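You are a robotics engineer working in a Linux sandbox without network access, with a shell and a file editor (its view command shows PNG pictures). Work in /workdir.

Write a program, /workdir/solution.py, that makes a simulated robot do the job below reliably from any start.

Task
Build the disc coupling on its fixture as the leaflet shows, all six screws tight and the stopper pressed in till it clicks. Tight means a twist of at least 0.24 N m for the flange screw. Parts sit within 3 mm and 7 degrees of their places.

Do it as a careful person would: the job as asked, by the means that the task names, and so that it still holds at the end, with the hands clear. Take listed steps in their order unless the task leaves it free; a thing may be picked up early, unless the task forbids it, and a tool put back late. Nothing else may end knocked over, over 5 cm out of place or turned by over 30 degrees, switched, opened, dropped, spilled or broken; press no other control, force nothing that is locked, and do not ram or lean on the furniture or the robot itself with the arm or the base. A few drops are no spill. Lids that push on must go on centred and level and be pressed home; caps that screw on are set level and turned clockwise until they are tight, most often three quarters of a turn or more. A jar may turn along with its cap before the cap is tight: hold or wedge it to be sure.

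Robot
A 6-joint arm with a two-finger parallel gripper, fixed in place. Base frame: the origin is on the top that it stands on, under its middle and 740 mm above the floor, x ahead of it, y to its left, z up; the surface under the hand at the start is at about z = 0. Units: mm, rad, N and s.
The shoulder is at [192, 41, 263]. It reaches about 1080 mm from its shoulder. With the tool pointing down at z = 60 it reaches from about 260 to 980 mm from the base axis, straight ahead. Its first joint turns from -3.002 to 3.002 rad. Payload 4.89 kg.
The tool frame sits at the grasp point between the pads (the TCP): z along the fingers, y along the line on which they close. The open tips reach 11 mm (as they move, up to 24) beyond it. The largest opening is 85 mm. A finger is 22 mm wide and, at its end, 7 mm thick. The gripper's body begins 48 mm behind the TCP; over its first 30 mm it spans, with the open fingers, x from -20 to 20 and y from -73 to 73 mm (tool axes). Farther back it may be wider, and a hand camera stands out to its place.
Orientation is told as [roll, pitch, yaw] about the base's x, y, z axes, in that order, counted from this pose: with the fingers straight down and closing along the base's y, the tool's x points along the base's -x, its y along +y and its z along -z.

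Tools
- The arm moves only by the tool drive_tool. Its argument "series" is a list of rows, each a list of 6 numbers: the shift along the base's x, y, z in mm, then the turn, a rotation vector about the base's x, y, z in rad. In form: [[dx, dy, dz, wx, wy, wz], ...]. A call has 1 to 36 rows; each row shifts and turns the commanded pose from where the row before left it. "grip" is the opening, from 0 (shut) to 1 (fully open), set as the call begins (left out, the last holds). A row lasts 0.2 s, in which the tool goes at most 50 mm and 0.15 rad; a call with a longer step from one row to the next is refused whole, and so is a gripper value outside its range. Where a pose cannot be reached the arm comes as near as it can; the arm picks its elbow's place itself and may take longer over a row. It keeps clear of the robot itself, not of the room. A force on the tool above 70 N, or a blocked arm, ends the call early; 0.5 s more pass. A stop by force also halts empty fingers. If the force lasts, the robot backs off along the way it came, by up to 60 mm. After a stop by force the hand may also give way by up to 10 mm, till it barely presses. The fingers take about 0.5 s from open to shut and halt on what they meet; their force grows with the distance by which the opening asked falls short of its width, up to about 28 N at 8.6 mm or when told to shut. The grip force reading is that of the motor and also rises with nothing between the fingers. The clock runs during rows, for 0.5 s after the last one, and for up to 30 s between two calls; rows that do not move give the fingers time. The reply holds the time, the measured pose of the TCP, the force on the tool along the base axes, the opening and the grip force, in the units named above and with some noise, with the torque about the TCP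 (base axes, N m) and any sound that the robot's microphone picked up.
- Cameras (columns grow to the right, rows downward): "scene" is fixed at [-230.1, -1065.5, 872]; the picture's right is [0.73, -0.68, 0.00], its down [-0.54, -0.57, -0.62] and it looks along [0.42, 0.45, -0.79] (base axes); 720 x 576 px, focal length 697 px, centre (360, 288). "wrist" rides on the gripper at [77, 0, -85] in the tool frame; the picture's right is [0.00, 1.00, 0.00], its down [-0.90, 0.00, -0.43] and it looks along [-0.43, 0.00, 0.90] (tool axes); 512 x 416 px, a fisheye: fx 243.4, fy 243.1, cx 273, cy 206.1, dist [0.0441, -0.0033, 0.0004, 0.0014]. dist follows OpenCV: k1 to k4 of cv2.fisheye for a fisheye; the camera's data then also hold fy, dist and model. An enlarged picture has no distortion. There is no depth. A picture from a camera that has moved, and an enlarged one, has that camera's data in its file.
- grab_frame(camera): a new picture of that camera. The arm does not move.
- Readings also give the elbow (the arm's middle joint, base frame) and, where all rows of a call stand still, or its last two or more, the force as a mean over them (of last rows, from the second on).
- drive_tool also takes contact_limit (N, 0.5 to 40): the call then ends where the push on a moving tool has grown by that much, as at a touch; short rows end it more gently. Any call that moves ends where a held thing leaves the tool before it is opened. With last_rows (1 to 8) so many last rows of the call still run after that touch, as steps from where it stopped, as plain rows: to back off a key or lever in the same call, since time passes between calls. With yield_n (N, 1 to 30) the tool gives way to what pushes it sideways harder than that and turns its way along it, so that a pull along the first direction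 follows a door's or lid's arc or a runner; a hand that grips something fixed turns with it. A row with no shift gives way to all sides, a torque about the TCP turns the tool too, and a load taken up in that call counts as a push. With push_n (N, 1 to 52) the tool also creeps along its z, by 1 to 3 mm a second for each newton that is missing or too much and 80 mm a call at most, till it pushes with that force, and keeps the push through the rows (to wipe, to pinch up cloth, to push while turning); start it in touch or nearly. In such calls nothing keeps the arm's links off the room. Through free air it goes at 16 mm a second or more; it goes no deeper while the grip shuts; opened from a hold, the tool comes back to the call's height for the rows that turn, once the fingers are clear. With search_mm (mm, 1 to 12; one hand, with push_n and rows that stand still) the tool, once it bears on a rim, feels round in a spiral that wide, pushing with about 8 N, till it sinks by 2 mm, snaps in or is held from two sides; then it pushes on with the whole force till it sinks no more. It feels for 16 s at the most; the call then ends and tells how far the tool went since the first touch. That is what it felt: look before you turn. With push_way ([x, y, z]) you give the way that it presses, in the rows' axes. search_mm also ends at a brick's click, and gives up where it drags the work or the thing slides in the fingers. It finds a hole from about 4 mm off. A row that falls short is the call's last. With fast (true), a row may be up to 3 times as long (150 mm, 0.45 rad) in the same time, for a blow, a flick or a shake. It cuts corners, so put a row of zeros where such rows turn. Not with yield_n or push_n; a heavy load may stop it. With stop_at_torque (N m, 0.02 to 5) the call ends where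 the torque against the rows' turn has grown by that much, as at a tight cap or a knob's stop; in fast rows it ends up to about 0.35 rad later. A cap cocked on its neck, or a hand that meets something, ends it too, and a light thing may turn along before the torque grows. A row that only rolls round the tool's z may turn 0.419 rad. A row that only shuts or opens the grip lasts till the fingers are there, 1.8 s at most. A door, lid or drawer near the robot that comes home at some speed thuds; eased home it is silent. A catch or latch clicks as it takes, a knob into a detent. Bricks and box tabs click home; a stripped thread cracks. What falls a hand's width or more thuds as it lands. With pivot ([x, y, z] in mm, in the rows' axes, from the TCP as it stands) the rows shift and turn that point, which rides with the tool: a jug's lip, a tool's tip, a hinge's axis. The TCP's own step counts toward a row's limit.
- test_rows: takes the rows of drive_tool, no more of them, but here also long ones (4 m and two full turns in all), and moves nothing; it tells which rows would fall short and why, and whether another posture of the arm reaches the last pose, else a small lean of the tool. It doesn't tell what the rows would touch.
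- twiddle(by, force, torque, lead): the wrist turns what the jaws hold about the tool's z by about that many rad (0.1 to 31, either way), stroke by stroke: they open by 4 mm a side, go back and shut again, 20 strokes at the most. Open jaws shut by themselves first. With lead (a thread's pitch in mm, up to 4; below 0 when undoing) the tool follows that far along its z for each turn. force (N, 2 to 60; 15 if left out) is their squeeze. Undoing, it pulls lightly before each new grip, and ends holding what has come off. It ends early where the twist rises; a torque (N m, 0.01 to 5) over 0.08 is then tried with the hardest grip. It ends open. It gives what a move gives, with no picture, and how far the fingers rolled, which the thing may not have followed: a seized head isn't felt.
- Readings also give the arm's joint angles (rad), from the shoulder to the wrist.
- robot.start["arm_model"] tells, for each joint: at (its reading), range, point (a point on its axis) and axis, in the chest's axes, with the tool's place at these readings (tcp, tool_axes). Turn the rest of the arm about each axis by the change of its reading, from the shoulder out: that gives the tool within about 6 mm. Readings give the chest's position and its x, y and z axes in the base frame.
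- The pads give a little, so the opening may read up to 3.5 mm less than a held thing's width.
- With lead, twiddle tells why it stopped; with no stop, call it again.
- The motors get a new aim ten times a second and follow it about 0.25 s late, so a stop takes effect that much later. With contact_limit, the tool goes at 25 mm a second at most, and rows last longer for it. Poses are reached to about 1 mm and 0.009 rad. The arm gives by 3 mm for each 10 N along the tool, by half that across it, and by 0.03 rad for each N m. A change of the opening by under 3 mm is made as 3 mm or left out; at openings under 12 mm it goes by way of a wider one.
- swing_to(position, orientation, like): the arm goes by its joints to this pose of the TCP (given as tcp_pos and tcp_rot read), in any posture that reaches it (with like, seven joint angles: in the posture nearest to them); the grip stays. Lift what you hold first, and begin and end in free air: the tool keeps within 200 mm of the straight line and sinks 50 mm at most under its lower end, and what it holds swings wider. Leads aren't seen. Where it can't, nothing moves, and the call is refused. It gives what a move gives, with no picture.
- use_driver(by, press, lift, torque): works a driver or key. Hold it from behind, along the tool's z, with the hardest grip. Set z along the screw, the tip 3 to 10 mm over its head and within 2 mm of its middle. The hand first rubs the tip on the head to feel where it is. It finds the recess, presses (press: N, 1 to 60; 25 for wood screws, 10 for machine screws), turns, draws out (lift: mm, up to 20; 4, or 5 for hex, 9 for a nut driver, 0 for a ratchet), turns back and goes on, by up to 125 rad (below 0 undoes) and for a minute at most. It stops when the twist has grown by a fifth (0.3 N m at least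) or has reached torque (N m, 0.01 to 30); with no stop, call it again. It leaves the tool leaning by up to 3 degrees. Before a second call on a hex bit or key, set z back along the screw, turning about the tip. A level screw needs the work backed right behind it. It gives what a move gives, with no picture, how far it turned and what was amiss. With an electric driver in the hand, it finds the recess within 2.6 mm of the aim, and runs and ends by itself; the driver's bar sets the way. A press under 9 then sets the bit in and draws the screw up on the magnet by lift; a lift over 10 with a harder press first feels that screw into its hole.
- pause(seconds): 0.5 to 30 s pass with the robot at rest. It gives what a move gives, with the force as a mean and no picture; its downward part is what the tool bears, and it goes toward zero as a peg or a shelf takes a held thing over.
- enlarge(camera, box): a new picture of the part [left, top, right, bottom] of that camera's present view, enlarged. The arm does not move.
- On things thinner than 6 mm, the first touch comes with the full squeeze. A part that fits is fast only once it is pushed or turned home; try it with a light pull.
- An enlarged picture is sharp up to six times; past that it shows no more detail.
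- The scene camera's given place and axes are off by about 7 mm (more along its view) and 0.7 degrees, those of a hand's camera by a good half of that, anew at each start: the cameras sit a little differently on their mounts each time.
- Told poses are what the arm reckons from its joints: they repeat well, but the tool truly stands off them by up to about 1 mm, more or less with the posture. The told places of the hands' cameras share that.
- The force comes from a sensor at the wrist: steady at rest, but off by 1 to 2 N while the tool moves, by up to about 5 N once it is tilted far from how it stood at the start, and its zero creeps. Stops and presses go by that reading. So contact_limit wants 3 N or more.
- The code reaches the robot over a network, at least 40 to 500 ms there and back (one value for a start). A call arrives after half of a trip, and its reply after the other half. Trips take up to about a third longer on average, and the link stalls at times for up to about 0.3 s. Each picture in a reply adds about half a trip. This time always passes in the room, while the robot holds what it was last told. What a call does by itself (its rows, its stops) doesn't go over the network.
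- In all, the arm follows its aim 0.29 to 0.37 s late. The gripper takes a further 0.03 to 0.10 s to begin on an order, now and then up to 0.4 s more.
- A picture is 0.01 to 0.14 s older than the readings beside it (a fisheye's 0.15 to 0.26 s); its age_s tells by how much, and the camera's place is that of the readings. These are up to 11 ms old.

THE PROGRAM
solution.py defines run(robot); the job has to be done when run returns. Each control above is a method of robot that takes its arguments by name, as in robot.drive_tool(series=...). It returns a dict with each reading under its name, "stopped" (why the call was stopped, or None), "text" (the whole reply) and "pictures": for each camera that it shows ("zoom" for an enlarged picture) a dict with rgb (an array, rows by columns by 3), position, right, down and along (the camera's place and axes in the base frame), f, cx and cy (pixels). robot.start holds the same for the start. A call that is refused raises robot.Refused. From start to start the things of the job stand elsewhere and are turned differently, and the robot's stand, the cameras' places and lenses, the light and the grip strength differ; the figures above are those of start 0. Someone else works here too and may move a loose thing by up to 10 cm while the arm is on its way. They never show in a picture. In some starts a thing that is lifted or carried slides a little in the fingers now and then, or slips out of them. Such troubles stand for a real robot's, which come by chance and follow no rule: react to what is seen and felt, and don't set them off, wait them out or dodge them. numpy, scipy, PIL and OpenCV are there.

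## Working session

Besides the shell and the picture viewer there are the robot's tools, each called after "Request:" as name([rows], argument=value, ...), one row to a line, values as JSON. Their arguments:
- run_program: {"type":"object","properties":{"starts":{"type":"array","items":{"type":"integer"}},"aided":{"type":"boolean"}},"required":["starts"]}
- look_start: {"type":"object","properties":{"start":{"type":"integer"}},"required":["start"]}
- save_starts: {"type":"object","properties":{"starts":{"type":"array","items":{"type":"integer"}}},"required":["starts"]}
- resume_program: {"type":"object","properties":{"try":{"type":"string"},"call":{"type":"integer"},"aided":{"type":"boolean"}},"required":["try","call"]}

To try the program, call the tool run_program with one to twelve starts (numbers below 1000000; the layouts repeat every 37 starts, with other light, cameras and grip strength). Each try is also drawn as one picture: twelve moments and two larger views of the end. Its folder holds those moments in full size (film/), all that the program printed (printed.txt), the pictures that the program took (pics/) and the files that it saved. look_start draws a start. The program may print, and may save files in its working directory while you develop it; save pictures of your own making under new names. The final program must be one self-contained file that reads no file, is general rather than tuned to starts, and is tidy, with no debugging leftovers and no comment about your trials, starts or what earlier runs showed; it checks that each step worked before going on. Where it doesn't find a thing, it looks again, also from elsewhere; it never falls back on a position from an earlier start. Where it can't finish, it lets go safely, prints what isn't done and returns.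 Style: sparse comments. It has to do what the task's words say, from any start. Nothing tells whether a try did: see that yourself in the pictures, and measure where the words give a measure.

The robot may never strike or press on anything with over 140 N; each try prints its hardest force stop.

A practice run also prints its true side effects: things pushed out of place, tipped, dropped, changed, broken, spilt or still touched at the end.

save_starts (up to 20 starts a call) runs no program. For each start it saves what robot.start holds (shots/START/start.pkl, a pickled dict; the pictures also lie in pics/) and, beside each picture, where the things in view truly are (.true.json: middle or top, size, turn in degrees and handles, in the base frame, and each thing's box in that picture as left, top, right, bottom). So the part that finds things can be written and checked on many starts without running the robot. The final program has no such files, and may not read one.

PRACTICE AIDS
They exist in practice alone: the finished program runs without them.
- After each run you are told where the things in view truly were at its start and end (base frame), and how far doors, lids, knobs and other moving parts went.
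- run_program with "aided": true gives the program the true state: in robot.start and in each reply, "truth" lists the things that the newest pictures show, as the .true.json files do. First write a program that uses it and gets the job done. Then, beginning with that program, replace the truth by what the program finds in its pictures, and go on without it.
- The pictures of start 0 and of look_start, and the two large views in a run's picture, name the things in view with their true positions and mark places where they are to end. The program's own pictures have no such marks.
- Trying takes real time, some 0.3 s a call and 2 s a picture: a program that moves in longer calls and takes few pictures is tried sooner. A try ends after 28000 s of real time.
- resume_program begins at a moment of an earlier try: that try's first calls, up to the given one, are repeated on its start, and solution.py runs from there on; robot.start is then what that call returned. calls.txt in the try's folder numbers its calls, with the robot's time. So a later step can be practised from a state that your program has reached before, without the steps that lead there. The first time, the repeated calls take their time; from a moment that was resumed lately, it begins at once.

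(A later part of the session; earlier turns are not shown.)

```bash
cd /workdir; cat src/a_geom.py src/b_shapes.py src/c_vision.py
```

```text
from collections import namedtuple
from functools import cached_property, lru_cache

import cv2
import numpy as np
from scipy import ndimage
from scipy.spatial.transform import Rotation

UP = np.array([0.0, 0.0, 1.0])
TAU = 2 * np.pi
UNSEEN, MAT, GREY, DARK, WARM, BLUE, RED = range(7)


# ---------------------------------------------------------------- geometry

def unit(v):
    v = np.asarray(v, float)
    return v / np.maximum(np.linalg.norm(v, axis=-1, keepdims=True), 1e-12)


def norm(v):
    return float(np.linalg.norm(v))


def wrap(a, period=TAU):
    return (a + period / 2) % period - period / 2


def heading(a):
    return np.array([np.cos(a), np.sin(a), 0.0])


def azimuth(v):
    return float(np.arctan2(v[1], v[0]))


def angle(a, b):
    return float(np.arccos(np.clip(unit(a) @ unit(b), -1, 1)))


def turn(w):
    return cv2.Rodrigues(np.asarray(w, float).reshape(3, 1))[0]


def turn_of(R):
    return Rotation.from_matrix(R).as_rotvec()


def swing(a, b):
    """The shortest rotation that takes direction a to direction b."""
    axis = np.cross(a, b)
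    if norm(axis) < 1e-9:
        axis = np.cross(a, [0.6, 0.8, 0.0])
    return turn(unit(axis) * angle(a, b))


def frame(t, R=None):
    T = np.eye(4)
    T[:3, 3] = t
    if R is not None:
        T[:3, :3] = R
    return T


def flat(x, y, z=0.0, yaw=0.0):
    return frame([x, y, z], turn(UP * yaw))


def inv(T):
    return frame(-T[:3, :3].T @ T[:3, 3], T[:3, :3].T)


def carry(T, P):
    return np.asarray(P, float) @ T[:3, :3].T + T[:3, 3]


def shifted(T, d):
    return frame(T[:3, 3] + d, T[:3, :3])


def nudged(T, d):
    return frame(T[:3, 3] + d[:3], turn(d[3:]) @ T[:3, :3])


def gap(A, B):
    """The shift and turn from pose A to pose B."""
    return np.r_[B[:3, 3] - A[:3, 3], turn_of(B[:3, :3] @ A[:3, :3].T)]


def yaw_of(T):
    return azimuth(T[:3, 0])


def tilt_of(T):
    return angle(T[:3, 2], UP)


# ---------------------------------------------------------------- shapes

def ring(r, z, n=16):
    return np.array([r * heading(k * TAU / n) + z * UP for k in range(n)])


def circle(r, c=(0.0, 0.0)):
    return lambda x, y: np.hypot(x - c[0], y - c[1]) - r


def rectangle(hx, hy, c=(0.0, 0.0)):
    def dist(x, y):
        a, b = np.abs(x - c[0]) - hx, np.abs(y - c[1]) - hy
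        return np.hypot(np.maximum(a, 0), np.maximum(b, 0)) + np.minimum(np.maximum(a, b), 0)
    return dist


def pierced(outer, holes):
    return lambda x, y: np.maximum(outer(x, y), -np.min([h(x, y) for h in holes], axis=0))


class Shape:
    """Prisms for contact and hiding, and the edges that show in a picture."""

    def __init__(self, step=1.5):
        self.step = step
        self.prisms, self.walls = [], []
        self.edges = np.zeros((0, 11))

    def mark(self, points, colour):
        self.marks, self.colour = points, colour

    def prism(self, outline, z0, z1, half, c=(0.0, 0.0)):
        lo = np.array([c[0] - half[0], c[1] - half[1], z0])
        hi = np.array([c[0] + half[0], c[1] + half[1], z1])
        self.prisms.append((outline, lo, hi))

    def rod(self, r, z0, z1, c=(0.0, 0.0), bore=0.0):
        outline = pierced(circle(r, c), [circle(bore, c)]) if bore else circle(r, c)
        self.prism(outline, z0, z1, (r, r), c)

    def edge(self, P, side, face, fillet=0.0, weight=1.0):
        """Points where two faces meet; a fillet below 0 marks a border of colour."""
        P = np.atleast_2d(P)
        columns = [P] + [np.broadcast_to(v, P.shape) for v in (side, face)]
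        self.edges = np.vstack([self.edges, np.column_stack(columns + [[fillet] * len(P), [weight] * len(P)])])

    def line(self, a, b, side, face, fillet=0.0, weight=1.0):
        n = max(3, int(norm(np.subtract(a, b)) / self.step))
        self.edge(np.linspace(a, b, 2 * n + 1)[1::2], side, face, fillet, weight)

    def rim(self, r, z, c=(0.0, 0.0), face=1, fillet=0.0, weight=1.0, arc=(0.0, TAU)):
        """A round edge; r below 0 is the rim of a hole."""
        n = max(4, int((arc[1] - arc[0]) * max(abs(r) / self.step, 5)))
        a = np.linspace(*arc, 2 * n + 1)[1::2]
        out = np.column_stack([np.cos(a), np.sin(a), 0 * a])
        self.edge(out * abs(r) + [c[0], c[1], z], out * np.sign(r), face * UP, fillet, weight)

    def wall(self, r, z0, z1, c=(0.0, 0.0)):
        self.walls.append((r, np.linspace(z0, z1, max(3, int((z1 - z0) / self.step))), c))

    def block(self, hx, hy, z0, z1, fillet=0.0, c=(0.0, 0.0)):
        self.prism(rectangle(hx, hy, c), z0, z1, (hx, hy), c)
        for k in range(4):
            out, along = heading(k * TAU / 4), heading((k + 1) * TAU / 4)
            mid = out * [hx, hy, 0] + [c[0], c[1], 0]
            half = along * [hx, hy, 0]
            short = half - along * (fillet + 0.5)
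            self.line(mid - short + UP * z1, mid + short + UP * z1, out, UP, fillet)
            self.line(mid - short + UP * z0, mid + short + UP * z0, out, -UP, fillet, 1.0 if z0 else 0.3)
            self.line(mid + half + UP * (z0 + fillet), mid + half + UP * (z1 - fillet), out, along, fillet)

    def close(self):
        self.lo = np.min([p[1] for p in self.prisms], axis=0)
        self.hi = np.max([p[2] for p in self.prisms], axis=0)
        self.middle, self.radius = (self.lo + self.hi) / 2, norm(self.hi - self.lo) / 2
        return self

    def distance(self, P):
        best = np.full(P.shape[:-1], np.inf)
        for outline, lo, hi in self.prisms:
            a = outline(P[..., 0], P[..., 1])
            b = np.maximum(lo[2] - P[..., 2], P[..., 2] - hi[2])
            d = np.hypot(np.maximum(a, 0), np.maximum(b, 0)) + np.minimum(np.maximum(a, b), 0)
            best = np.minimum(best, d)
        return best

    def hides(self, P, eye, grow):
        hidden = np.zeros(len(P), bool)
        ray = eye - P
        ray[np.abs(ray) < 1e-9] = 1e-9
        for outline, lo, hi in self.prisms:
            a, b = (lo - grow - P) / ray, (hi + grow - P) / ray
            t0 = np.maximum(np.minimum(a, b).max(1), 0)
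            t1 = np.minimum(np.maximum(a, b).min(1), 1)
            k = np.flatnonzero((t1 > t0) & ~hidden)
            if len(k):
                t = t0[k, None] + (t1 - t0)[k, None] * np.linspace(0, 1, 14)
                Q = P[k, None] + t[..., None] * ray[k, None]
                hidden[k] = (outline(Q[..., 0], Q[..., 1]) < grow).any(1)
        return hidden

    def outline(self, eye, cull=True):
        """Edge points, their directions and their weights as seen from eye."""
        P, side, face = self.edges[:, :3], self.edges[:, 3:6], self.edges[:, 6:9]
        fillet, weight = self.edges[:, 9], self.edges[:, 10]
        to_eye = unit(eye - P)
        s, f = (side * to_eye).sum(1), (face * to_eye).sum(1)
        crease = (s > 0) & (f > 0)
        bulge = np.where(crease[:, None], unit(side + face),
                         unit(side * np.abs(f)[:, None] + face * np.abs(s)[:, None]))
        inset = np.maximum(fillet, 0)[:, None] * (bulge - side - face)
        weight = np.where(fillet < 0, weight * (f > 0.15),
                          weight * np.where(crease, 0.35, 1.0) * (np.maximum(s, f) > 0.03))
        P, way, weight = [P], [np.cross(side, face)], [weight]
        for r, zs, c in self.walls:
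            d = eye[:2] - c
            for sign in (-1, 1):
                a = azimuth(d) + sign * np.arccos(min(r / max(norm(d), 1e-6), 1))
                P.append(heading(a) * r + [c[0], c[1], 0] + zs[:, None] * UP)
                way.append(np.tile(UP, (len(zs), 1)))
                weight.append(np.full(len(zs), min(1.0, max(0.0, 3 * (norm(d) - 2 * r) / norm(eye)))))
        P, way, weight = np.vstack(P), np.vstack(way), np.concatenate(weight)
        seen = weight > 0
        seen[seen] = ~self.hides(P[seen] + 0.8 * unit(eye - P[seen]), eye, -0.3)
        P[:len(inset)] += inset
        if not cull:
            return P, way, weight * seen
        return P[seen], way[seen], weight[seen]


# ---------------------------------------------------------------- the kit

BOLT_CIRCLE = 35.0
SHANK = 27.3
HEAD_TOP = 8.0
KEY_GRIP = 97.0


def bolt(k):
    """Place of hole k of six; the even ones are in line with the fixture's pin."""
    return BOLT_CIRCLE * heading(k * TAU / 6)


def hub_shape(flange, tapped):
    """Notches at the even places, holes at the odd ones."""
    s, holes = Shape(1.5), []
    s.mark(ring(23, flange), GREY if tapped else BLUE)
    for k in range(3):
        a = k * TAU / 3
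        out, across, c = heading(a), heading(a + TAU / 4), bolt(2 * k + 1)[:2]
        s.rim(-6.55, flange, c, fillet=0.3)
        if tapped:
            s.rim(-4.5, flange - 3.8, c, fillet=0.3, weight=0.5)
        else:
            s.rim(-6.6, 0, c, face=-1, weight=0.3)
        for z, face, weight in ((flange, 1, 1.0), (0, -1, 0.3)):
            s.rim(46, z, (0, 0), face, 0.5, weight, (a + 0.3, a + TAU / 3 - 0.3))
            s.rim(-10.05, z, out[:2] * 37, face, 0.5, weight, (a + TAU / 4, a + 3 * TAU / 4))
            for side in (-across, across):
                s.line(out * 37.5 + side * 10.1 + UP * z, out * 41.5 + side * 10.2 + UP * z,
                       -side, face * UP, 0.5, weight)
        holes += [circle(6.5, c), circle(10, out[:2] * 37), circle(10.3, out[:2] * 43)]
    s.prism(pierced(circle(46), holes), 0, flange, (46, 46))
    s.rod(18, flange, 32, bore=11)
    s.rim(18.05, 32, fillet=1.3)
    s.rim(-11, 32, fillet=1.3)
    s.wall(18.05, flange + 1, 30.5)
    return s.close()


def disc_shape():
    """Brass nuts at the even places, plain holes at the odd ones."""
    s, holes, half = Shape(1.5), [circle(20.9)], 41.4
    s.mark(np.vstack([ring(7.6, 12.2) + bolt(k) for k in (0, 2, 4)]), WARM)
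    for k in range(6):
        a = k * TAU / 6
        out, across, c = heading(a + TAU / 12), heading(a + TAU / 3), bolt(k)[:2]
        for z, face in ((12, 1), (8.5, -1)):
            s.line(out * half - across * 17 + UP * z, out * half + across * 17 + UP * z, out, face * UP, 0.3)
            s.rim(11.75, z, heading(a)[:2] * 34.2, face, 0.3, arc=(a - 0.5, a + 0.5))
            if k % 2:
                s.rim(-6.55, z, c, face, 0.3)
        if k % 2:
            holes.append(circle(6.5, c))
        else:
            s.rim(8.95, 12.2, c, fillet=-1)
            s.rim(-6.4, 12.2, c, fillet=0.3)
            s.rod(9, 0, 12, c)
            s.wall(9, 1, 7.5, c)
    s.rim(-20.9, 12, fillet=0.3)
    s.rim(-20.9, 8.5, face=-1, fillet=0.3)

    def hexagon(x, y):
        across_flats = np.maximum(np.abs(y), np.abs(x) * 0.866 + np.abs(y) * 0.5)
        return np.maximum(across_flats - half, np.hypot(x, y) - 46)
    s.prism(pierced(hexagon, holes), 8.5, 12, (46, 46))
    return s.close()


def bush_shape():
    s = Shape(0.8)
    s.mark(ring(7.8, 13), GREY)
    s.rod(9.5, 3, 13)
    s.rod(6.15, 0, 16, bore=4)
    s.wall(9.53, 3.5, 12.5)
    for face, shoulder, end in ((1, 13, 16), (-1, 3, 0)):
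        s.rim(9.53, shoulder, face=face, fillet=0.4)
        s.rim(6.15, end, face=face, fillet=0.8, weight=0.7)
        s.rim(-4.0, end, face=face, fillet=0.5)
    return s.close()


def stopper_shape():
    s = Shape(0.8)
    s.mark(np.vstack([ring(3, 18), ring(10, 18)]), WARM)
    s.rod(13, 8, 18)
    s.rod(9.9, 0, 8)
    s.rim(13, 18, fillet=1.5)
    s.rim(13, 8, face=-1, fillet=0.4)
    s.rim(9.9, 0, face=-1, fillet=1.5)
    s.wall(13, 8.5, 16)
    s.wall(9.9, 2, 8)
    return s.close()


def screw_shape():
    """The origin is under the flange, z towards the head."""
    s = Shape(0.8)
    s.mark(np.vstack([ring(6.5, 4), ring(3.8, -8), ring(3.8, -22), ring(5.2, HEAD_TOP)]), DARK)
    s.rod(6.5, 1.5, HEAD_TOP)
    s.rod(9, 0, 1.5)
    s.rod(3.8, 1.3 - SHANK, 0)
    s.rod(2.7, -SHANK, 0)
    s.rim(6.47, HEAD_TOP, fillet=0.5, weight=0.7)
    s.rim(-3.3, HEAD_TOP, weight=0.3)
    s.rim(9.0, 1.5, fillet=0.3, weight=0.7)
    s.rim(9.0, 0, face=-1, fillet=0.3)
    s.rim(2.7, -SHANK, face=-1, fillet=0.3, weight=2.0)
    s.wall(6.47, 2, HEAD_TOP - 1)
    s.wall(3.7, 2 - SHANK, -0.5)
    return s.close()


def fixture_shape():
    """The origin is under the mandrel, x towards the brass pin."""
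    s = Shape(2.0)
    s.mark(ring(6.5, 34.2) + [38, 0, 0], WARM)
    s.block(51.9, 65.8, 0, 9, 1.0)
    s.rod(25, 9, 20)
    s.rim(24.95, 20, fillet=0.3)
    s.wall(24.95, 10, 19)
    for r, top, c in ((10.0, 47, (0.0, 0.0)), (9.3, 34, (38.0, 0.0))):
        s.rod(r, 9, top - 4, c)
        s.rod(r - 3, 9, top, c)
        s.wall(r, 21, top - 6, c)
        s.rim(r, top, c, fillet=8.0, weight=0.3)
    for c in ((41, 55), (41, -55), (-41, 55), (-41, -55)):
        s.rod(6, 9, 14, c)
        s.rim(5.3, 14, c, fillet=-1, weight=0.3)
    return s.close()


RACK_HOLES = [np.array([x, y, 23.3]) for x in (-24.0, 24.0) for y in (-48.0, 0.0, 48.0)]
HOLDER_HOLE = np.array([0.0, 0.0, 41.5])


def rack_shape():
    s = Shape(2.0)
    s.mark(ring(35, RACK_HOLES[0][2]), WARM)
    s.block(44, 68, 0, RACK_HOLES[0][2], 0.3)
    for hole in RACK_HOLES:
        s.rim(-4.15, hole[2], hole[:2], fillet=0.3)
    return s.close()


def holder_shape():
    s = Shape(2.0)
    s.mark(ring(24, HOLDER_HOLE[2]), GREY)
    s.block(30, 30, 0, HOLDER_HOLE[2], 0.3)
    s.rim(-4.25, HOLDER_HOLE[2], fillet=0.3)
    return s.close()


def key_shape():
    """The origin is at the tip, x along the handle."""
    s = Shape(1.5)
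    s.mark(ring(1, KEY_GRIP + 11) * [30, 4, 1], RED)
    s.block(36, 8, KEY_GRIP - 11, KEY_GRIP + 11, 5.0)
    s.rod(3.3, 0, KEY_GRIP - 11)
    s.rod(5.5, KEY_GRIP - 23, KEY_GRIP - 11)
    s.wall(3.25, 1, KEY_GRIP - 24)
    s.rim(4.9, KEY_GRIP - 23, face=-1)
    return s.close()


SHAPES = {'thick hub': hub_shape(14, True), 'thin hub': hub_shape(8, False), 'disc': disc_shape(),
          'bush': bush_shape(), 'stopper': stopper_shape(), 'screw': screw_shape(),
          'fixture': fixture_shape(), 'rack': rack_shape(), 'holder': holder_shape(), 'key': key_shape()}


class Thing:
    def __init__(self, kind, T, shape=None):
        self.kind, self.T, self.shape = kind, T, shape or SHAPES[kind]

    @property
    def middle(self):
        return carry(self.T, self.shape.middle)

    @property
    def corners(self):
        return carry(self.T, np.stack(np.meshgrid(*zip(self.shape.lo, self.shape.hi)), -1).reshape(-1, 3))

    def distance(self, P):
        return self.shape.distance(carry(inv(self.T), P))


# ---------------------------------------------------------------- the hand

MOUNT = frame([76.9, -0.1, -84.8], turn([-0.34895, -0.34957, 1.54337]))
PAD_END = 3.5


def tip_reach(width):
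    """How far the finger tips stand beyond the TCP."""
    return PAD_END + np.interp(width, [0, 10, 21, 32, 42, 53, 64, 75, 85.1],
                               [20.4, 20.75, 20.6, 19.85, 18.7, 16.85, 14.4, 11.2, 7.5])


def finger_boxes(width):
    """Boxes in the tool's frame, each with the room that it is to keep round it."""
    tip, half = tip_reach(width), width / 2
    boxes = [([-11, half, tip - 14], [11, half + 6.6, tip], 0.8),
             ([-11, half, tip - 37.5], [11, half + 6.6, tip - 14], 1.5),
             ([-8, half + 6, tip - 45], [8, half + 13.5, tip - 9], 1.5),
             ([-19.5, half, tip - 62], [19.5, half + 20, tip - 36], 3.0),
             ([-19.5, max(half - 22, 0), -85], [19.5, 45 + 0.66 * half, tip - 55], 5.0)]
    mirrored = [([lo[0], -hi[1], lo[2]], [hi[0], -lo[1], hi[2]], room) for lo, hi, room in boxes]
    return boxes + mirrored + [([-20, -45, -95], [20, 45, -48], 5.0)]


@lru_cache(64)
def hand_shape(width):
    s = Shape()
    for lo, hi, _ in finger_boxes(width):
        half, c = np.subtract(hi, lo)[:2] / 2, np.add(hi, lo)[:2] / 2
        s.prism(rectangle(*half, c), lo[2], hi[2], half, c)
    return s.close()


@lru_cache(64)
def hand_cloud(width):
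    """Points on the hand and its cameras, and the room that each is to keep."""
    points, rooms = [np.arange(-205, -85, 20.0)[:, None] * UP], [np.full(6, 52.0)]
    cameras = [([36, -16, -125], [100, 16, -78], 7.0), ([-62, -16, -128], [-36, 16, -74], 7.0)]
    for lo, hi, room in finger_boxes(width) + cameras:
        lines = [np.linspace(a, b, 2 + int((b - a) / (2.2 + 2.2 * room))) for a, b in zip(lo, hi)]
        P = np.stack(np.meshgrid(*lines), -1).reshape(-1, 3)
        points.append(P[(np.isclose(P, lo) | np.isclose(P, hi)).any(1)])
        rooms.append(np.full(len(points[-1]), room))
    return np.vstack(points), np.concatenate(rooms)


def pad_shape(width):
    """The borders of the pads' pale sides."""
    s, end, out = Shape(1.0), tip_reach(width) - PAD_END, np.array([1.0, 0.0, 0.0])
    for side in (-1, 1):
        inner, outer = side * (width / 2 + 1.6), side * (width / 2 + 6.6)
        for y in (inner, outer):
            s.line([11, y, end - 31], [11, y, end - 2], [0, 1, 0], out, -1)
        for z, weight in ((end - 34.1, 3.0), (end, 0.5)):
            s.line([11, inner + side, z], [11, outer - side, z], UP, out, -1, weight)
    s.prism(rectangle(1, 1), end - 34, end, (1, width / 2 + 7))
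    return s.close()


# ---------------------------------------------------------------- pictures and model fitting

# How far, in pixels, each round of a fit looks for an edge.
FAR, CLOSE = (5, 4, 3, 2, 2, 1.5, 1.5), (8, 6, 5, 4, 3, 2, 2, 1.5, 1.5)


class View:
    """An enlarged wrist picture; mount is where the camera truly sits on the tool."""

    def __init__(self, picture, mount, width):
        self.rgb = np.ascontiguousarray(picture['rgb'][..., :3], np.uint8)
        self.size = np.array(self.rgb.shape[1::-1])
        self.f = float(picture['f'])
        self.centre = np.array([picture['cx'], picture['cy']], float)
        u, _, v = np.linalg.svd(np.column_stack([picture[k] for k in ('right', 'down', 'along')]))
        self.tool = frame(picture['position'], u @ v) @ inv(MOUNT)
        self.C, self.width = self.tool @ mount, width
        self.hand = Thing('hand', self.tool, hand_shape(width))
        self._maps = {}

    @property
    def eye(self):
        return self.C[:3, 3]

    def project(self, P):
        q = (np.asarray(P, float) - self.eye) @ self.C[:3, :3]
        return q[..., :2] / np.maximum(q[..., 2:], 1e-3) * self.f + self.centre

    def inside(self, uv, margin=0):
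        return ((uv >= margin) & (uv <= self.size - 1 - margin)).all(-1)

    def scale(self, point):
        """Pixels to the millimetre at a point."""
        return self.f / max((point - self.eye) @ self.C[:3, 2], 1.0)

    def hidden(self, P, blockers):
        hidden = np.zeros(len(P), bool)
        lifted = P + 0.8 * unit(self.eye - P)
        for thing in [*blockers, self.hand]:
            local = inv(thing.T)
            hidden |= thing.shape.hides(carry(local, lifted), carry(local, self.eye), 0.4 * (thing is self.hand))
        return hidden

    @cached_property
    def labels(self):
        """The colour class of each pixel, judged against the green mat."""
        L = np.log(cv2.GaussianBlur(self.rgb.astype(np.float32), (0, 0), 1.5) + 6)
        green, warm, value = L[..., 1] - (L[..., 0] + L[..., 2]) / 2, L[..., 0] - L[..., 2], L.mean(2)
        mat = (green > 0.11) & (green < 0.25) & (np.abs(warm) < 0.3)
        green0, warm0, value0 = (np.median(x[mat]) for x in (green, warm, value)) if mat.mean() > 0.03 \
            else (0.15, 0.0, np.median(value))
        return np.select([green < -0.4, warm > warm0 + 0.5, warm < warm0 - 0.5, value < value0 - 0.9,
                          (np.abs(green - green0) < 0.42 * green0) & (np.abs(warm - warm0) < 0.2)],
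                         [RED, WARM, BLUE, DARK, MAT], GREY).astype(np.uint8)

    @cached_property
    def open_labels(self):
        """The labels without the part of the picture that the open fingers reach into."""
        v, u = np.mgrid[:self.size[1], :self.size[0]]
        a, b, c = MOUNT[:3, :3].T @ [1.0, 0.0, 0.66]
        return self.labels * (a * (u - self.centre[0]) + b * (v - self.centre[1]) + c * self.f > 0)

    def labels_at(self, P, blockers=()):
        uv = self.project(P)
        seen = self.inside(uv) & ~self.hidden(P, blockers)
        u, v = np.round(uv * seen[:, None]).astype(int).T
        return self.labels[v, u] * seen

    @cached_property
    def tone(self):
        """The picture with its darks stretched, so that edges count alike in light and shade."""
        return np.sqrt(cv2.GaussianBlur(self.rgb.astype(np.float32), (0, 0), 0.9) + 6) * 20

    def slopes(self):
        dx, dy = (cv2.Sobel(self.tone, cv2.CV_32F, *d, scale=0.125) for d in ((1, 0), (0, 1)))
        return [(a * b).sum(2) for a, b in ((dx, dx), (dx, dy), (dy, dy))]

    @cached_property
    def grain(self):
        xx, _, yy = self.slopes()
        return max(2.0, 3.2 * float(np.sqrt(np.median(xx + yy))))

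    def oriented(self, blur):
        """For eight directions, how near each pixel is to an edge that runs across it."""
        if blur not in self._maps:
            (xx, xy, yy), maps = self.slopes(), []
            for a in np.arange(8) * np.pi / 8:
                across = xx * float(np.cos(a) ** 2) + xy * float(np.sin(2 * a)) + yy * float(np.sin(a) ** 2)
                edge = cv2.blur(np.maximum(3 * across - 2 * (xx + yy), 0) / (xx + yy + self.grain ** 2), (3, 3))
                edge = cv2.dilate(edge, np.ones((2 * blur + 1,) * 2, np.uint8))
                maps.append((cv2.GaussianBlur(edge, (0, 0), 0.5 + 0.6 * blur) * 255).astype(np.uint8))
            self._maps[blur] = np.pad(np.stack(maps), ((0, 0), (1, 1), (1, 1)))
        return self._maps[blur]

    def edge_offsets(self, uv, normal, sigma):
        """For each point, the offset to the likeliest edge along its normal, and that edge's strength."""
        reach = int(3 * sigma) + 3
        s = np.arange(-reach, reach + 1)
        along = normal[:, ::-1] * [-1, 1]
        Q = uv[:, None, None] + s[:, None, None] * normal[:, None, None] + \
            np.array([[-2.0], [0.0], [2.0]]) * along[:, None, None]
        profile = sample(self.tone, Q).mean(2)
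        g = np.linalg.norm(profile[:, 2:] - profile[:, :-2], axis=2) / 2
        a, b, c = g[:, :-2], g[:, 1:-1], g[:, 2:]
        peak = (b > a) & (b >= c)
        offset = s[2:-2] + np.where(peak, 0.5 * (a - c) / np.minimum(a - 2 * b + c, -1e-6), 0)
        strength = peak * b ** 2 / (b ** 2 + (0.7 * self.grain) ** 2)
        liking = strength * np.sqrt(b / (b.max(1, keepdims=True) + 1e-6)) * np.exp(-0.5 * (offset / sigma) ** 2)
        best = np.arange(len(uv)), liking.argmax(1)
        return offset[best], strength[best]


def fisheye(q, dist):
    r = np.maximum(np.linalg.norm(q[..., :2], axis=-1, keepdims=True), 1e-9)
    t = np.arctan2(r, q[..., 2:])
    return q[..., :2] / r * t * (1 + sum(k * t ** (2 * i + 2) for i, k in enumerate(dist)))


def sample(image, uv):
    flat_uv = np.asarray(uv, np.float32).reshape(-1, 2)
    rows = -(-len(flat_uv) // 1024) or 1
    grid = np.resize(flat_uv if len(flat_uv) else np.zeros((1, 2), np.float32), (rows, 1024, 2))
    out = cv2.remap(image, grid, None, cv2.INTER_LINEAR, borderMode=cv2.BORDER_REPLICATE)
    return out.reshape(rows * 1024, -1)[:len(flat_uv)].reshape(np.shape(uv)[:-1] + image.shape[2:])


def traced(view, shapes, T, blockers=()):
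    """The visible edge points of things placed in frame T: world points, pixels, normals, weights."""
    found = []
    for thing in shapes:
        pose = T @ thing.T
        P, way, weight = thing.shape.outline(carry(inv(pose), view.eye))
        P, way = carry(pose, P), way @ pose[:3, :3].T
        uv = view.project(P)
        keep = view.inside(uv, 4)
        others = [Thing(o.kind, T @ o.T, o.shape) for o in shapes if o is not thing]
        keep[keep] = ~view.hidden(P[keep], others + list(blockers))
        along = unit(view.project(P[keep] + 0.1 * way[keep]) - uv[keep])
        found.append((P[keep], uv[keep], along[:, ::-1] * [-1, 1], weight[keep]))
    return [np.concatenate(part) for part in zip(*found)]


def model(kind):
    return [Thing(kind, np.eye(4))]


def search(view, shapes, poses, reach, blockers=(), blur=2, keep=1, ways=np.eye(3)[:2]):
    """Slides each pose along two ways within reach (mm); gives the best as (score, pose)."""
    maps, found = view.oriented(blur), [(0.0, poses[0])]
    for T in poses:
        P, uv, normal, weight = traced(view, shapes, T, blockers)
        if len(P) < 12:
            continue
        middle = P.mean(0)
        every = max(1, len(P) // 160)
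        P, uv, normal, weight = P[::every], uv[::every], normal[::every], weight[::every]
        step = 1.2 * blur / view.scale(middle)
        g = np.arange(-np.ceil(reach / step), np.ceil(reach / step) + 1) * step
        d = np.stack(np.meshgrid(g, g), -1).reshape(-1, 2)
        d = d[np.linalg.norm(d, axis=1) <= reach + step]
        slope = np.stack([view.project(P + e) - uv for e in ways])
        at = np.clip(uv + 1.5 + (d @ slope.reshape(2, -1)).reshape(len(d), -1, 2), 0, view.size + 1).astype(int)
        bins = np.round(np.arctan2(normal[:, 1], normal[:, 0]) * 8 / np.pi).astype(int) % 8
        score = maps[bins, at[..., 1], at[..., 0]] @ weight / (weight.sum() + 3) / 255
        k = score.argmax()
        found.append((float(score[k]), shifted(T, d[k] @ ways)))
    return sorted(found, key=lambda f: -f[0])[:keep]


def measured(view, shapes, T, blockers, sigma):
    """Edge points, their pixels' slopes to a shift, and the offsets, strengths and weights of the edges found."""
    P, uv, normal, weight = traced(view, shapes, T, blockers)
    G = np.column_stack([((view.project(P + 0.01 * e) - uv) * normal).sum(1) / 0.01 for e in np.eye(3)])
    return (P, G, *view.edge_offsets(uv, normal, sigma), weight)


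def solved(rows, prior, away, sigma):
    """One robust least-squares step, and the share of the outline that then lies on edges."""
    J, offset, strength, weight = (np.concatenate(part) for part in zip(*rows))
    d = np.zeros(len(away))
    for _ in range(4):
        w = weight * strength / (1 + ((offset - J @ d) / (0.6 * sigma)) ** 2) ** 2
        d = np.linalg.solve(J.T @ (J * w[:, None]) + prior, J.T @ (w * offset) - prior @ away)
    return d, float(weight @ (strength * (np.abs(offset - J @ d) < 2.0)) / (weight.sum() + 3))


def refine(views, shapes, T, loose, blockers=(), axes=np.eye(3), sigmas=CLOSE):
    """Fits the pose to the pictures' edges; loose is how far it may shift along and turn about the axes."""
    anchor = T
    stiffness = np.kron(np.eye(2), axes.T) / np.maximum(loose, 1e-5)[:, None]
    score = 0.0
    for sigma in sigmas:
        rows = [(np.hstack([G, np.cross(P - T[:3, 3], G)]), *rest)
                for P, G, *rest in (measured(view, shapes, T, blockers, sigma) for view in views)]
        if sum(len(row[1]) for row in rows) < 12:
            return T, 0.0
        d, score = solved(rows, 6.0 * stiffness.T @ stiffness, gap(anchor, T), sigma)
        T = nudged(T, d)
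    return T, score


def calibrated(mount, pad_views, sights, sigmas):
    """The camera's mount that best explains the finger pads and the (thing, views) pairs on the table."""
    loose = np.r_[[4.0] * 3, [0.008] * 3, [100.0, 100.0, 1.0] * len(sights)]
    for sigma in sigmas:
        pairs = [(view, -1, Thing('pads', view.tool, pad_shape(view.width))) for view in pad_views]
        pairs += [(view, k, thing) for k, (thing, views) in enumerate(sights) for view in views]
        rows = []
        for view, k, thing in pairs:
            view.C = view.tool @ mount
            P, G, offset, strength, weight = measured(view, [thing], np.eye(4), (), sigma)
            J, R = np.zeros((len(P), len(loose))), view.tool[:3, :3]
            J[:, :6] = -np.hstack([G @ R, np.cross(P - view.eye, G) @ R])
            if k >= 0:
                J[:, 6 + 3 * k:9 + 3 * k] = np.column_stack([G[:, :2], np.cross(P - thing.T[:3, 3], G)[:, 2]])
            rows.append((J, offset, strength, weight))
        away = np.r_[gap(MOUNT, mount), np.zeros(len(loose) - 6)]
        d, score = solved(rows, np.diag(6.0 / loose ** 2), away, sigma)
        mount = nudged(mount, d[:6])
        for (thing, _), (x, y, yaw) in zip(sights, d[6:].reshape(-1, 3)):
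            thing.T = nudged(thing.T, np.array([x, y, 0, 0, 0, yaw]))
    return mount, score
```

```bash
cd /workdir; cat src/d_arm.py src/e_survey.py
```

```text
# ---------------------------------------------------------------- the arm

DOWN = np.diag([-1.0, 1.0, -1.0])
FIRST_AXIS = np.array([60.0, 0.0, 263.0])
UPPER_ARM, FOREARM, WRIST_OFFSET, WRIST_LINK, TOOL_LENGTH = 425.0, 392.0, 134.0, 100.0, 242.1
JOINT_LOW = np.array([-2.9, -1.5, 0.16, -1.05, 0.3, -2.98])
JOINT_HIGH = np.array([2.9, 1.85, 2.55, 4.6, 2.84, 2.98])


def solve_arm(T):
    """Joint angles (elbow up) and the centres of elbow and wrist joints, or None out of reach."""
    x, z = T[:3, 0], T[:3, 2]
    wrist = T[:3, 3] - TOOL_LENGTH * z
    w = wrist - FIRST_AXIS
    if np.hypot(w[0], w[1]) < 2 * WRIST_OFFSET:
        return None
    q1 = azimuth(w) - np.arcsin(WRIST_OFFSET / np.hypot(w[0], w[1]))
    out, side = heading(q1), heading(q1 + TAU / 4)
    link = unit(np.cross(z, side))
    far, high = (w - WRIST_LINK * link) @ out, (w - WRIST_LINK * link)[2]
    bend = (far ** 2 + high ** 2 - UPPER_ARM ** 2 - FOREARM ** 2) / (2 * UPPER_ARM * FOREARM)
    if abs(bend) > 1:
        return None
    q3 = np.arccos(bend)
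    q2 = np.arctan2(far, high) - np.arctan2(FOREARM * np.sin(q3), UPPER_ARM + FOREARM * bend)
    q4 = q2 + q3 + np.arctan2(link[2], link @ out)
    q5 = np.arccos(np.clip(z @ side, -1, 1))
    q6 = np.arctan2(np.cross(-link, x) @ z, -link @ x)
    elbow = FIRST_AXIS + UPPER_ARM * (np.sin(q2) * out + np.cos(q2) * UP)
    second = wrist - WRIST_LINK * link
    return np.array([q1, q2, q3, q4, q5, q6]), np.array([elbow, second - WRIST_OFFSET * side, second, wrist])


def allowed(q):
    """Within the joints' ranges, and with the elbow clear of the mast that stands behind the arm."""
    mast = np.interp(q[1], [0.48, 0.72, 0.85, 0.9, 0.95], [-1.87, -2.0, -2.12, -2.22, -2.9])
    return bool(((q > JOINT_LOW) & (q < JOINT_HIGH)).all() and q[0] > mast)


def reachable(T):
    found = solve_arm(T)
    return found is not None and allowed(found[0])


def rolled(T, a):
    return T @ frame([0, 0, 0], turn(UP * a))


def steps_between(A, B, step, twist):
    """Poses from A to B on a straight line, the last joint turning the way that its range allows."""
    d = B[:3, 3] - A[:3, 3]
    lean = turn_of(swing(A[:3, 2], B[:3, 2])) if angle(A[:3, 2], B[:3, 2]) > 1e-5 else np.zeros(3)
    roll = yaw_of(inv(frame(B[:3, 3], turn(lean) @ A[:3, :3])) @ B)

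    def at(t, roll):
        return rolled(frame(A[:3, 3] + t * d, turn(t * lean) @ A[:3, :3]), t * roll)
    joints = [solve_arm(at(t, roll)) for t in np.linspace(0, 1, 2 + int(abs(roll) * 2 + norm(d) / 150))]
    last = np.array([j[0][5] for j in joints if j is not None])
    if len(last) > 1:
        roll += TAU * round((last[-1] - np.unwrap(last)[-1]) / TAU)
    n = int(max(1, np.ceil(norm(d) / step), np.ceil(np.hypot(norm(lean), roll) / twist)))
    return [at(t, roll) for t in np.linspace(0, 1, n + 1)[1:]]


class Arm:
    """Rows move the commanded pose, so that pose (aim) is reckoned beside the measured one (T)."""

    def __init__(self, robot):
        self.robot = robot
        self.mount, self.heard = MOUNT, ''
        self.lens = robot.start['pictures']['wrist']
        self.read(robot.start)
        self.aim, self.agreed = self.T, 1

    def read(self, reply):
        self.reply = reply
        self.T = frame(reply['tcp_pos'], Rotation.from_euler('xyz', reply['tcp_rot']).as_matrix() @ DOWN)
        self.width = reply['width']
        self.force = np.array(reply.get('mean force', reply['contact_force']), float)
        self.torque = np.array(reply['torque'], float)
        self.roll = reply['joint angles'][-1]
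        self.heard += ' '.join(line for line in reply.get('text', '').split('\n') if 'click' in line)
        return reply

    def run(self, poses, free=False, **options):
        """One row to each pose. Gives True when all rows ran."""
        for k in range(0, len(poses), 36):
            rows, aim = [], self.aim
            for T in poses[k:k + 36]:
                row = gap(aim, T)
                row = np.r_[row[:3].round(1), row[3:].round(3)]
                rows.append([float(v) for v in row])
                aim = nudged(aim, row)
            reply = self.read(self.robot.drive_tool(series=rows, **options))
            options.pop('grip', None)
            self.aim, off = aim, gap(aim, self.T)
            short = reply['stopped'] or 'out of reach' in reply['text']
            if short or 'search_mm' in options:
                self.aim, self.agreed = self.T, 0
            elif 'push_n' in options:
                self.aim, self.agreed = shifted(aim, UP * off[2]), 0
            elif free:
                self.agreed = 1 if norm(off[:3]) > 1.6 or norm(off[3:]) > 0.015 else self.agreed + 1
                self.aim = nudged(aim, off / min(self.agreed, 5))
            if short:
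                return False
        return True

    def follow(self, poses, step=45.0, twist=0.14, rest=0, **options):
        path = [self.aim]
        for T in poses:
            path += steps_between(path[-1], T, step, twist)
        return self.run(path[1:] + path[-1:] * rest, **options)

    def grip(self, width, rest=3):
        self.run([self.aim] * rest, grip=float(np.clip(width / 85.1, 0, 1)))

    def zoom(self, points, margin=4.0):
        """An enlarged wrist picture that holds these points, or None if they are out of view."""
        q = carry(inv(self.T @ self.mount), points)
        lens = self.lens
        uv = fisheye(q, lens['dist']) * [lens['f'], lens['fy']] + [lens['cx'], lens['cy']]
        size = np.array(lens['rgb'].shape[1::-1])
        pad = margin * lens['f'] / np.linalg.norm(q, axis=1).min()
        middle, half = (uv.max(0) + uv.min(0)) / 2, max(np.ptp(uv, axis=0).max() / 2 + pad, 43)
        if not ((middle > 15) & (middle < size - 15)).all():
            return None
        return self.enlarge([*np.maximum(middle - half, 0), *np.minimum(middle + half, size)])

    def enlarge(self, box):
        reply = self.robot.enlarge(camera='wrist', box=[int(round(v)) for v in box])
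        return View(reply['pictures']['zoom'], self.mount, self.width)


# ---------------------------------------------------------------- finding things

class Grid:
    """Square cells on the table, round the origin of frame T and along its axes."""

    def __init__(self, T, cell, half=750.0):
        self.cell, self.n = cell, int(2 * half / cell)
        self.T = T @ frame([-half, -half, -T[2, 3]])
        i, j = np.mgrid[:self.n, :self.n]
        self.points = carry(self.T, np.dstack([j, i, 0 * i]) * cell)

    def thrown(self, view, image, z):
        """The image as it lies on the level z."""
        lens = np.array([[view.f, 0, view.centre[0]], [0, view.f, view.centre[1]], [0, 0, 1]])
        plane = np.column_stack([self.T[:3, :2] * self.cell, self.T[:3, 3] + UP * z - view.eye])
        return cv2.warpPerspective(image, lens @ view.C[:3, :3].T @ plane, (self.n, self.n),
                                   flags=cv2.INTER_NEAREST | cv2.WARP_INVERSE_MAP)

    def mean(self, image, r0, r1):
        """The mean over a ring round each cell."""
        k = int(r1 / self.cell)
        r = np.hypot(*np.mgrid[-k:k + 1, -k:k + 1]) * self.cell
        kernel = ((r >= r0) & (r <= r1)).astype(np.float32)
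        return cv2.filter2D(image, -1, kernel / kernel.sum())

    def cell_of(self, P):
        return carry(inv(self.T), P)[:, :2] / self.cell

    def within(self, point, radius):
        return np.hypot(self.points[..., 0] - point[0], self.points[..., 1] - point[1]) < radius

    def footprint(self, thing, margin, levels=None):
        """The cells within margin of the thing at any of these levels."""
        near = self.within(thing.middle, thing.shape.radius + margin)
        levels = np.arange(0, thing.corners[:, 2].max() + 3, 6.0) if levels is None else np.array(levels)
        near[near] = (thing.distance(self.points[near] + levels[:, None, None] * UP) < margin).any(0)
        return near


# For each kind: colours, their level, a ring that shows them, a ring that does not, the turn that repeats it.
SIGNS = {'fixture': ((GREY, WARM), 9, (0, 50), (70, 95), TAU),
         'rack': ((WARM,), 23, (0, 42), (60, 90), TAU / 2),
         'key': ((RED,), KEY_GRIP + 5, (0, 22), (42, 55), TAU / 2),
         'holder': ((GREY, DARK, RED), 30, (0, 28), (45, 60), TAU / 4),
         'thick hub': ((GREY,), 14, (14, 44), (49, 58), TAU / 3),
         'thin hub': ((BLUE,), 8, (14, 44), (49, 58), TAU / 3),
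         'disc': ((GREY, DARK, WARM), 12, (24, 40), (0, 16), TAU / 3),
         'stopper': ((WARM,), 15, (0, 11), (16, 22), 0),
         'screw': ((DARK,), 8, (0, 7), (22, 30), TAU),
         'bush': ((GREY,), 11, (4, 9), (13, 18), 0)}
# How a small part lies on its side: the tilt of its axis, and a point on the axis with its height.
LYING = {'screw': (1.36, -3.0, 8.0), 'bush': (TAU / 4, 8.0, 9.5), 'stopper': (1.15, 10.0, 12.7)}


def lying(kind, point, head, tilt=None, rise=0.0):
    usual, along, height = LYING[kind]
    T = flat(point[0], point[1], height + rise, head) @ frame([0, 0, 0], turn([0, tilt or usual, 0]))
    return T @ frame(-along * UP)


def is_near_big(point, others):
    return any(t.distance(point[None])[0] < 24 for t in others if t.shape.radius > 30)


def rest_poses(kind, point, others):
    """Groups of poses in which a thing of this kind may rest at the point."""
    heads = np.arange(0, TAU, 0.2)
    if kind == 'screw':
        rests = [(None, 0)] + [(1.83, 1.5), (1.0, 6.0), (None, 9.0)] * is_near_big(point + UP * 6, others)
        return [[lying(kind, point, head, *rest) for head in heads] for rest in rests] + \
            [[frame(point + UP * HEAD_TOP, DOWN)]]
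    turns = np.arange(0, SIGNS[kind][4] or 0.01, 0.08)
    groups = [[flat(point[0], point[1], 5.0 * (kind == 'key'), a) for a in turns]]
    if kind in LYING:
        groups.append([lying(kind, point, head) for head in heads])
    if kind == 'stopper':
        groups.append([frame(point + UP * 18, DOWN)])
    return groups


def likeness(views, thing, others):
    """1 where the thing's marks have its colour and, for a small one, the mat shows round it; else less."""
    def share(P, colours):
        seen = np.concatenate([view.labels_at(P, [thing, *others]) for view in views])
        return (np.isin(seen, colours).sum() + 0.5) / ((seen > 0).sum() + 1)
    like = min(1.0, 0.1 + 1.6 * share(carry(thing.T, thing.shape.marks), [thing.shape.colour]))
    if thing.shape.radius < 30 and thing.middle[2] < 20:
        r = thing.shape.radius + 8
        P = thing.middle + np.stack(np.meshgrid(*[np.linspace(-r, r, 17)] * 2, [0]), -1).reshape(-1, 3)
        like *= min(1.0, 0.3 + share(P[np.abs(thing.distance(P) - 7) < 3.5] * [1, 1, 0], [MAT]))
    return like


def best_views(views, point, radius, count):
    """The views that show a place best, each from another spot."""
    rated, chosen = [], []
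    for view in views:
        P = point + ring(radius, 0, 8)
        share = view.inside(view.project(P), 3)
        share = (share & ~view.hidden(P, ())).mean() if share.any() else 0
        if share > 0.45:
            rated.append((share ** 3 * min(view.scale(point), 2.0) * unit(view.eye - point)[2] ** 3, view))
    for _, view in sorted(rated, key=lambda r: -r[0]):
        if all(norm(view.eye - other.eye) > 20 for other in chosen):
            chosen.append(view)
    return chosen[:count]


def fitted(views, kind, poses, reach, others, loose, keep=3):
    """The best fit of edges and colours that starts from these poses, as (score, thing)."""
    fits, near = [], views[0].scale(poses[0][:3, 3]) > 3.5
    for _, T in search(views[0], model(kind), poses, reach, others, 5 if near else 2 + (reach > 15), keep):
        T, score = refine(views, model(kind), T, np.array(loose), others, sigmas=CLOSE if near else FAR)
        fits.append((score * likeness(views, Thing(kind, T), others), Thing(kind, T)))
    return max(fits, key=lambda fit: fit[0])


def best_rest(views, kind, point, others):
    """The likeliest way in which a thing of this kind rests near the point, the usual way tried first."""
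    best = (-1.0, None)
    for k, poses in enumerate(rest_poses(kind, point, others)):
        give = 0.12 if kind == 'screw' and k else 0.003
        loose = [9, 9, 0.3 + 15 * give, give, give, 0.3]
        score, thing = fitted(views, kind, poses, 6 + 0.35 * SIGNS[kind][2][1], others, loose)
        best = max(best, (score - (0.05 if kind == 'screw' else 0.12) * (k > 0), thing), key=lambda fit: fit[0])
        if best[0] > (0.85 if kind == 'screw' else 0.68):
            break
    return best


def beside(point, things, reach=110):
    return [t for t in things if t.distance(point[None])[0] < reach]


def clash(a, b):
    if a.kind == b.kind:
        return norm(a.middle - b.middle) < 14
    return not {a.kind, b.kind} & {'key', 'rack'} and b.distance(a.middle[None])[0] < 1


def find(kind, views, grid, known, count, odds):
    """Things of a kind beside those that are known, the best first; odds weighs each cell of the grid."""
    colours, level, inner, outer, _ = SIGNS[kind]
    labels = np.array([grid.thrown(view, view.open_labels, level) for view in views])
    share = (np.isin(labels, colours).sum(0) / np.maximum((labels > 0).sum(0), 1)).astype(np.float32)
    for thing in known:
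        if kind != 'screw' or thing.kind != 'fixture':
            share[grid.footprint(thing, 1.5, [min(level, thing.corners[:, 2].max() - 1)])] = 0
    response = (grid.mean(share, *inner) - grid.mean(share, *outer)) * odds
    found = []

    def keep(score, thing):
        score *= sample(odds, grid.cell_of(thing.middle[None]))[0]
        if score > 0.36 and not any(clash(thing, other) for other in known):
            rivals = [fit for fit in found if clash(thing, fit[1])]
            if all(score > fit[0] for fit in rivals):
                found[:] = [fit for fit in found if fit not in rivals] + [(score, thing)]
    for rack in [t for t in known if t.kind == 'rack' and kind == 'screw']:
        for hole in carry(rack.T, RACK_HOLES):
            chosen = best_views(views, hole, 20, 3)
            if chosen:
                keep(*fitted(chosen, kind, [frame(hole + UP * 10)], 3, beside(hole, known), [2, 2, 2, .05, .05, 1e-3]))
    for _ in range(2 * count + (6 if inner[1] < 20 else 2)):
        at = np.unravel_index(response.argmax(), response.shape)
        if response[at] < 0.15 or sum(score > 0.75 for score, _ in found) >= count:
            break
        point = grid.points[at]
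        response[grid.within(point, max(inner[1] + 4, 18))] = 0
        chosen = best_views(views, point + UP * level, inner[1] + 14, 3)
        if chosen:
            keep(*best_rest(chosen, kind, point, beside(point, known)))
    return sorted(found, key=lambda fit: -fit[0])[:count]


LEVELS = np.array([10.0, 20.0, 35.0, 60.0, 100.0, 140.0, 200.0, 280.0])


def heights_seen(views, grid):
    """For each cell, the lowest level at which some picture looks through it onto the mat."""
    mats = [cv2.erode((view.labels == MAT).astype(np.uint8), np.ones((7, 7), np.uint8)) for view in views]
    height = np.full((grid.n, grid.n), LEVELS[-1])
    for z in np.r_[LEVELS[-2::-1], 0]:
        height[sum(grid.thrown(view, mat, z) for view, mat in zip(views, mats)) > 0] = z
    return height


def find_leaflet(height, grid):
    """The board that leans back behind the fixture; the grid's x points to the front."""
    mid = grid.n // 2
    edge = mid - int(np.median((height[mid - 15:mid + 15, mid::-1] == LEVELS[-1]).argmax(1)))
    runs = ndimage.label(height[:, edge - 2] > 0)[0]
    rows = np.flatnonzero(runs == np.median(runs[mid - 15:mid + 15]))
    shape, half = Shape(), (np.ptp(rows) + 1) * grid.cell / 2
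    shape.prism(rectangle(half, 150, (0, 150)), -70, 0, (half, 150), (0, 150))
    foot = np.array([edge + 0.5, rows.mean(), 0]) * grid.cell
    return Thing('leaflet', grid.T @ frame(foot, turn([0, -0.49, 0]) @ np.eye(3)[[2, 0, 1]]), shape.close())
```

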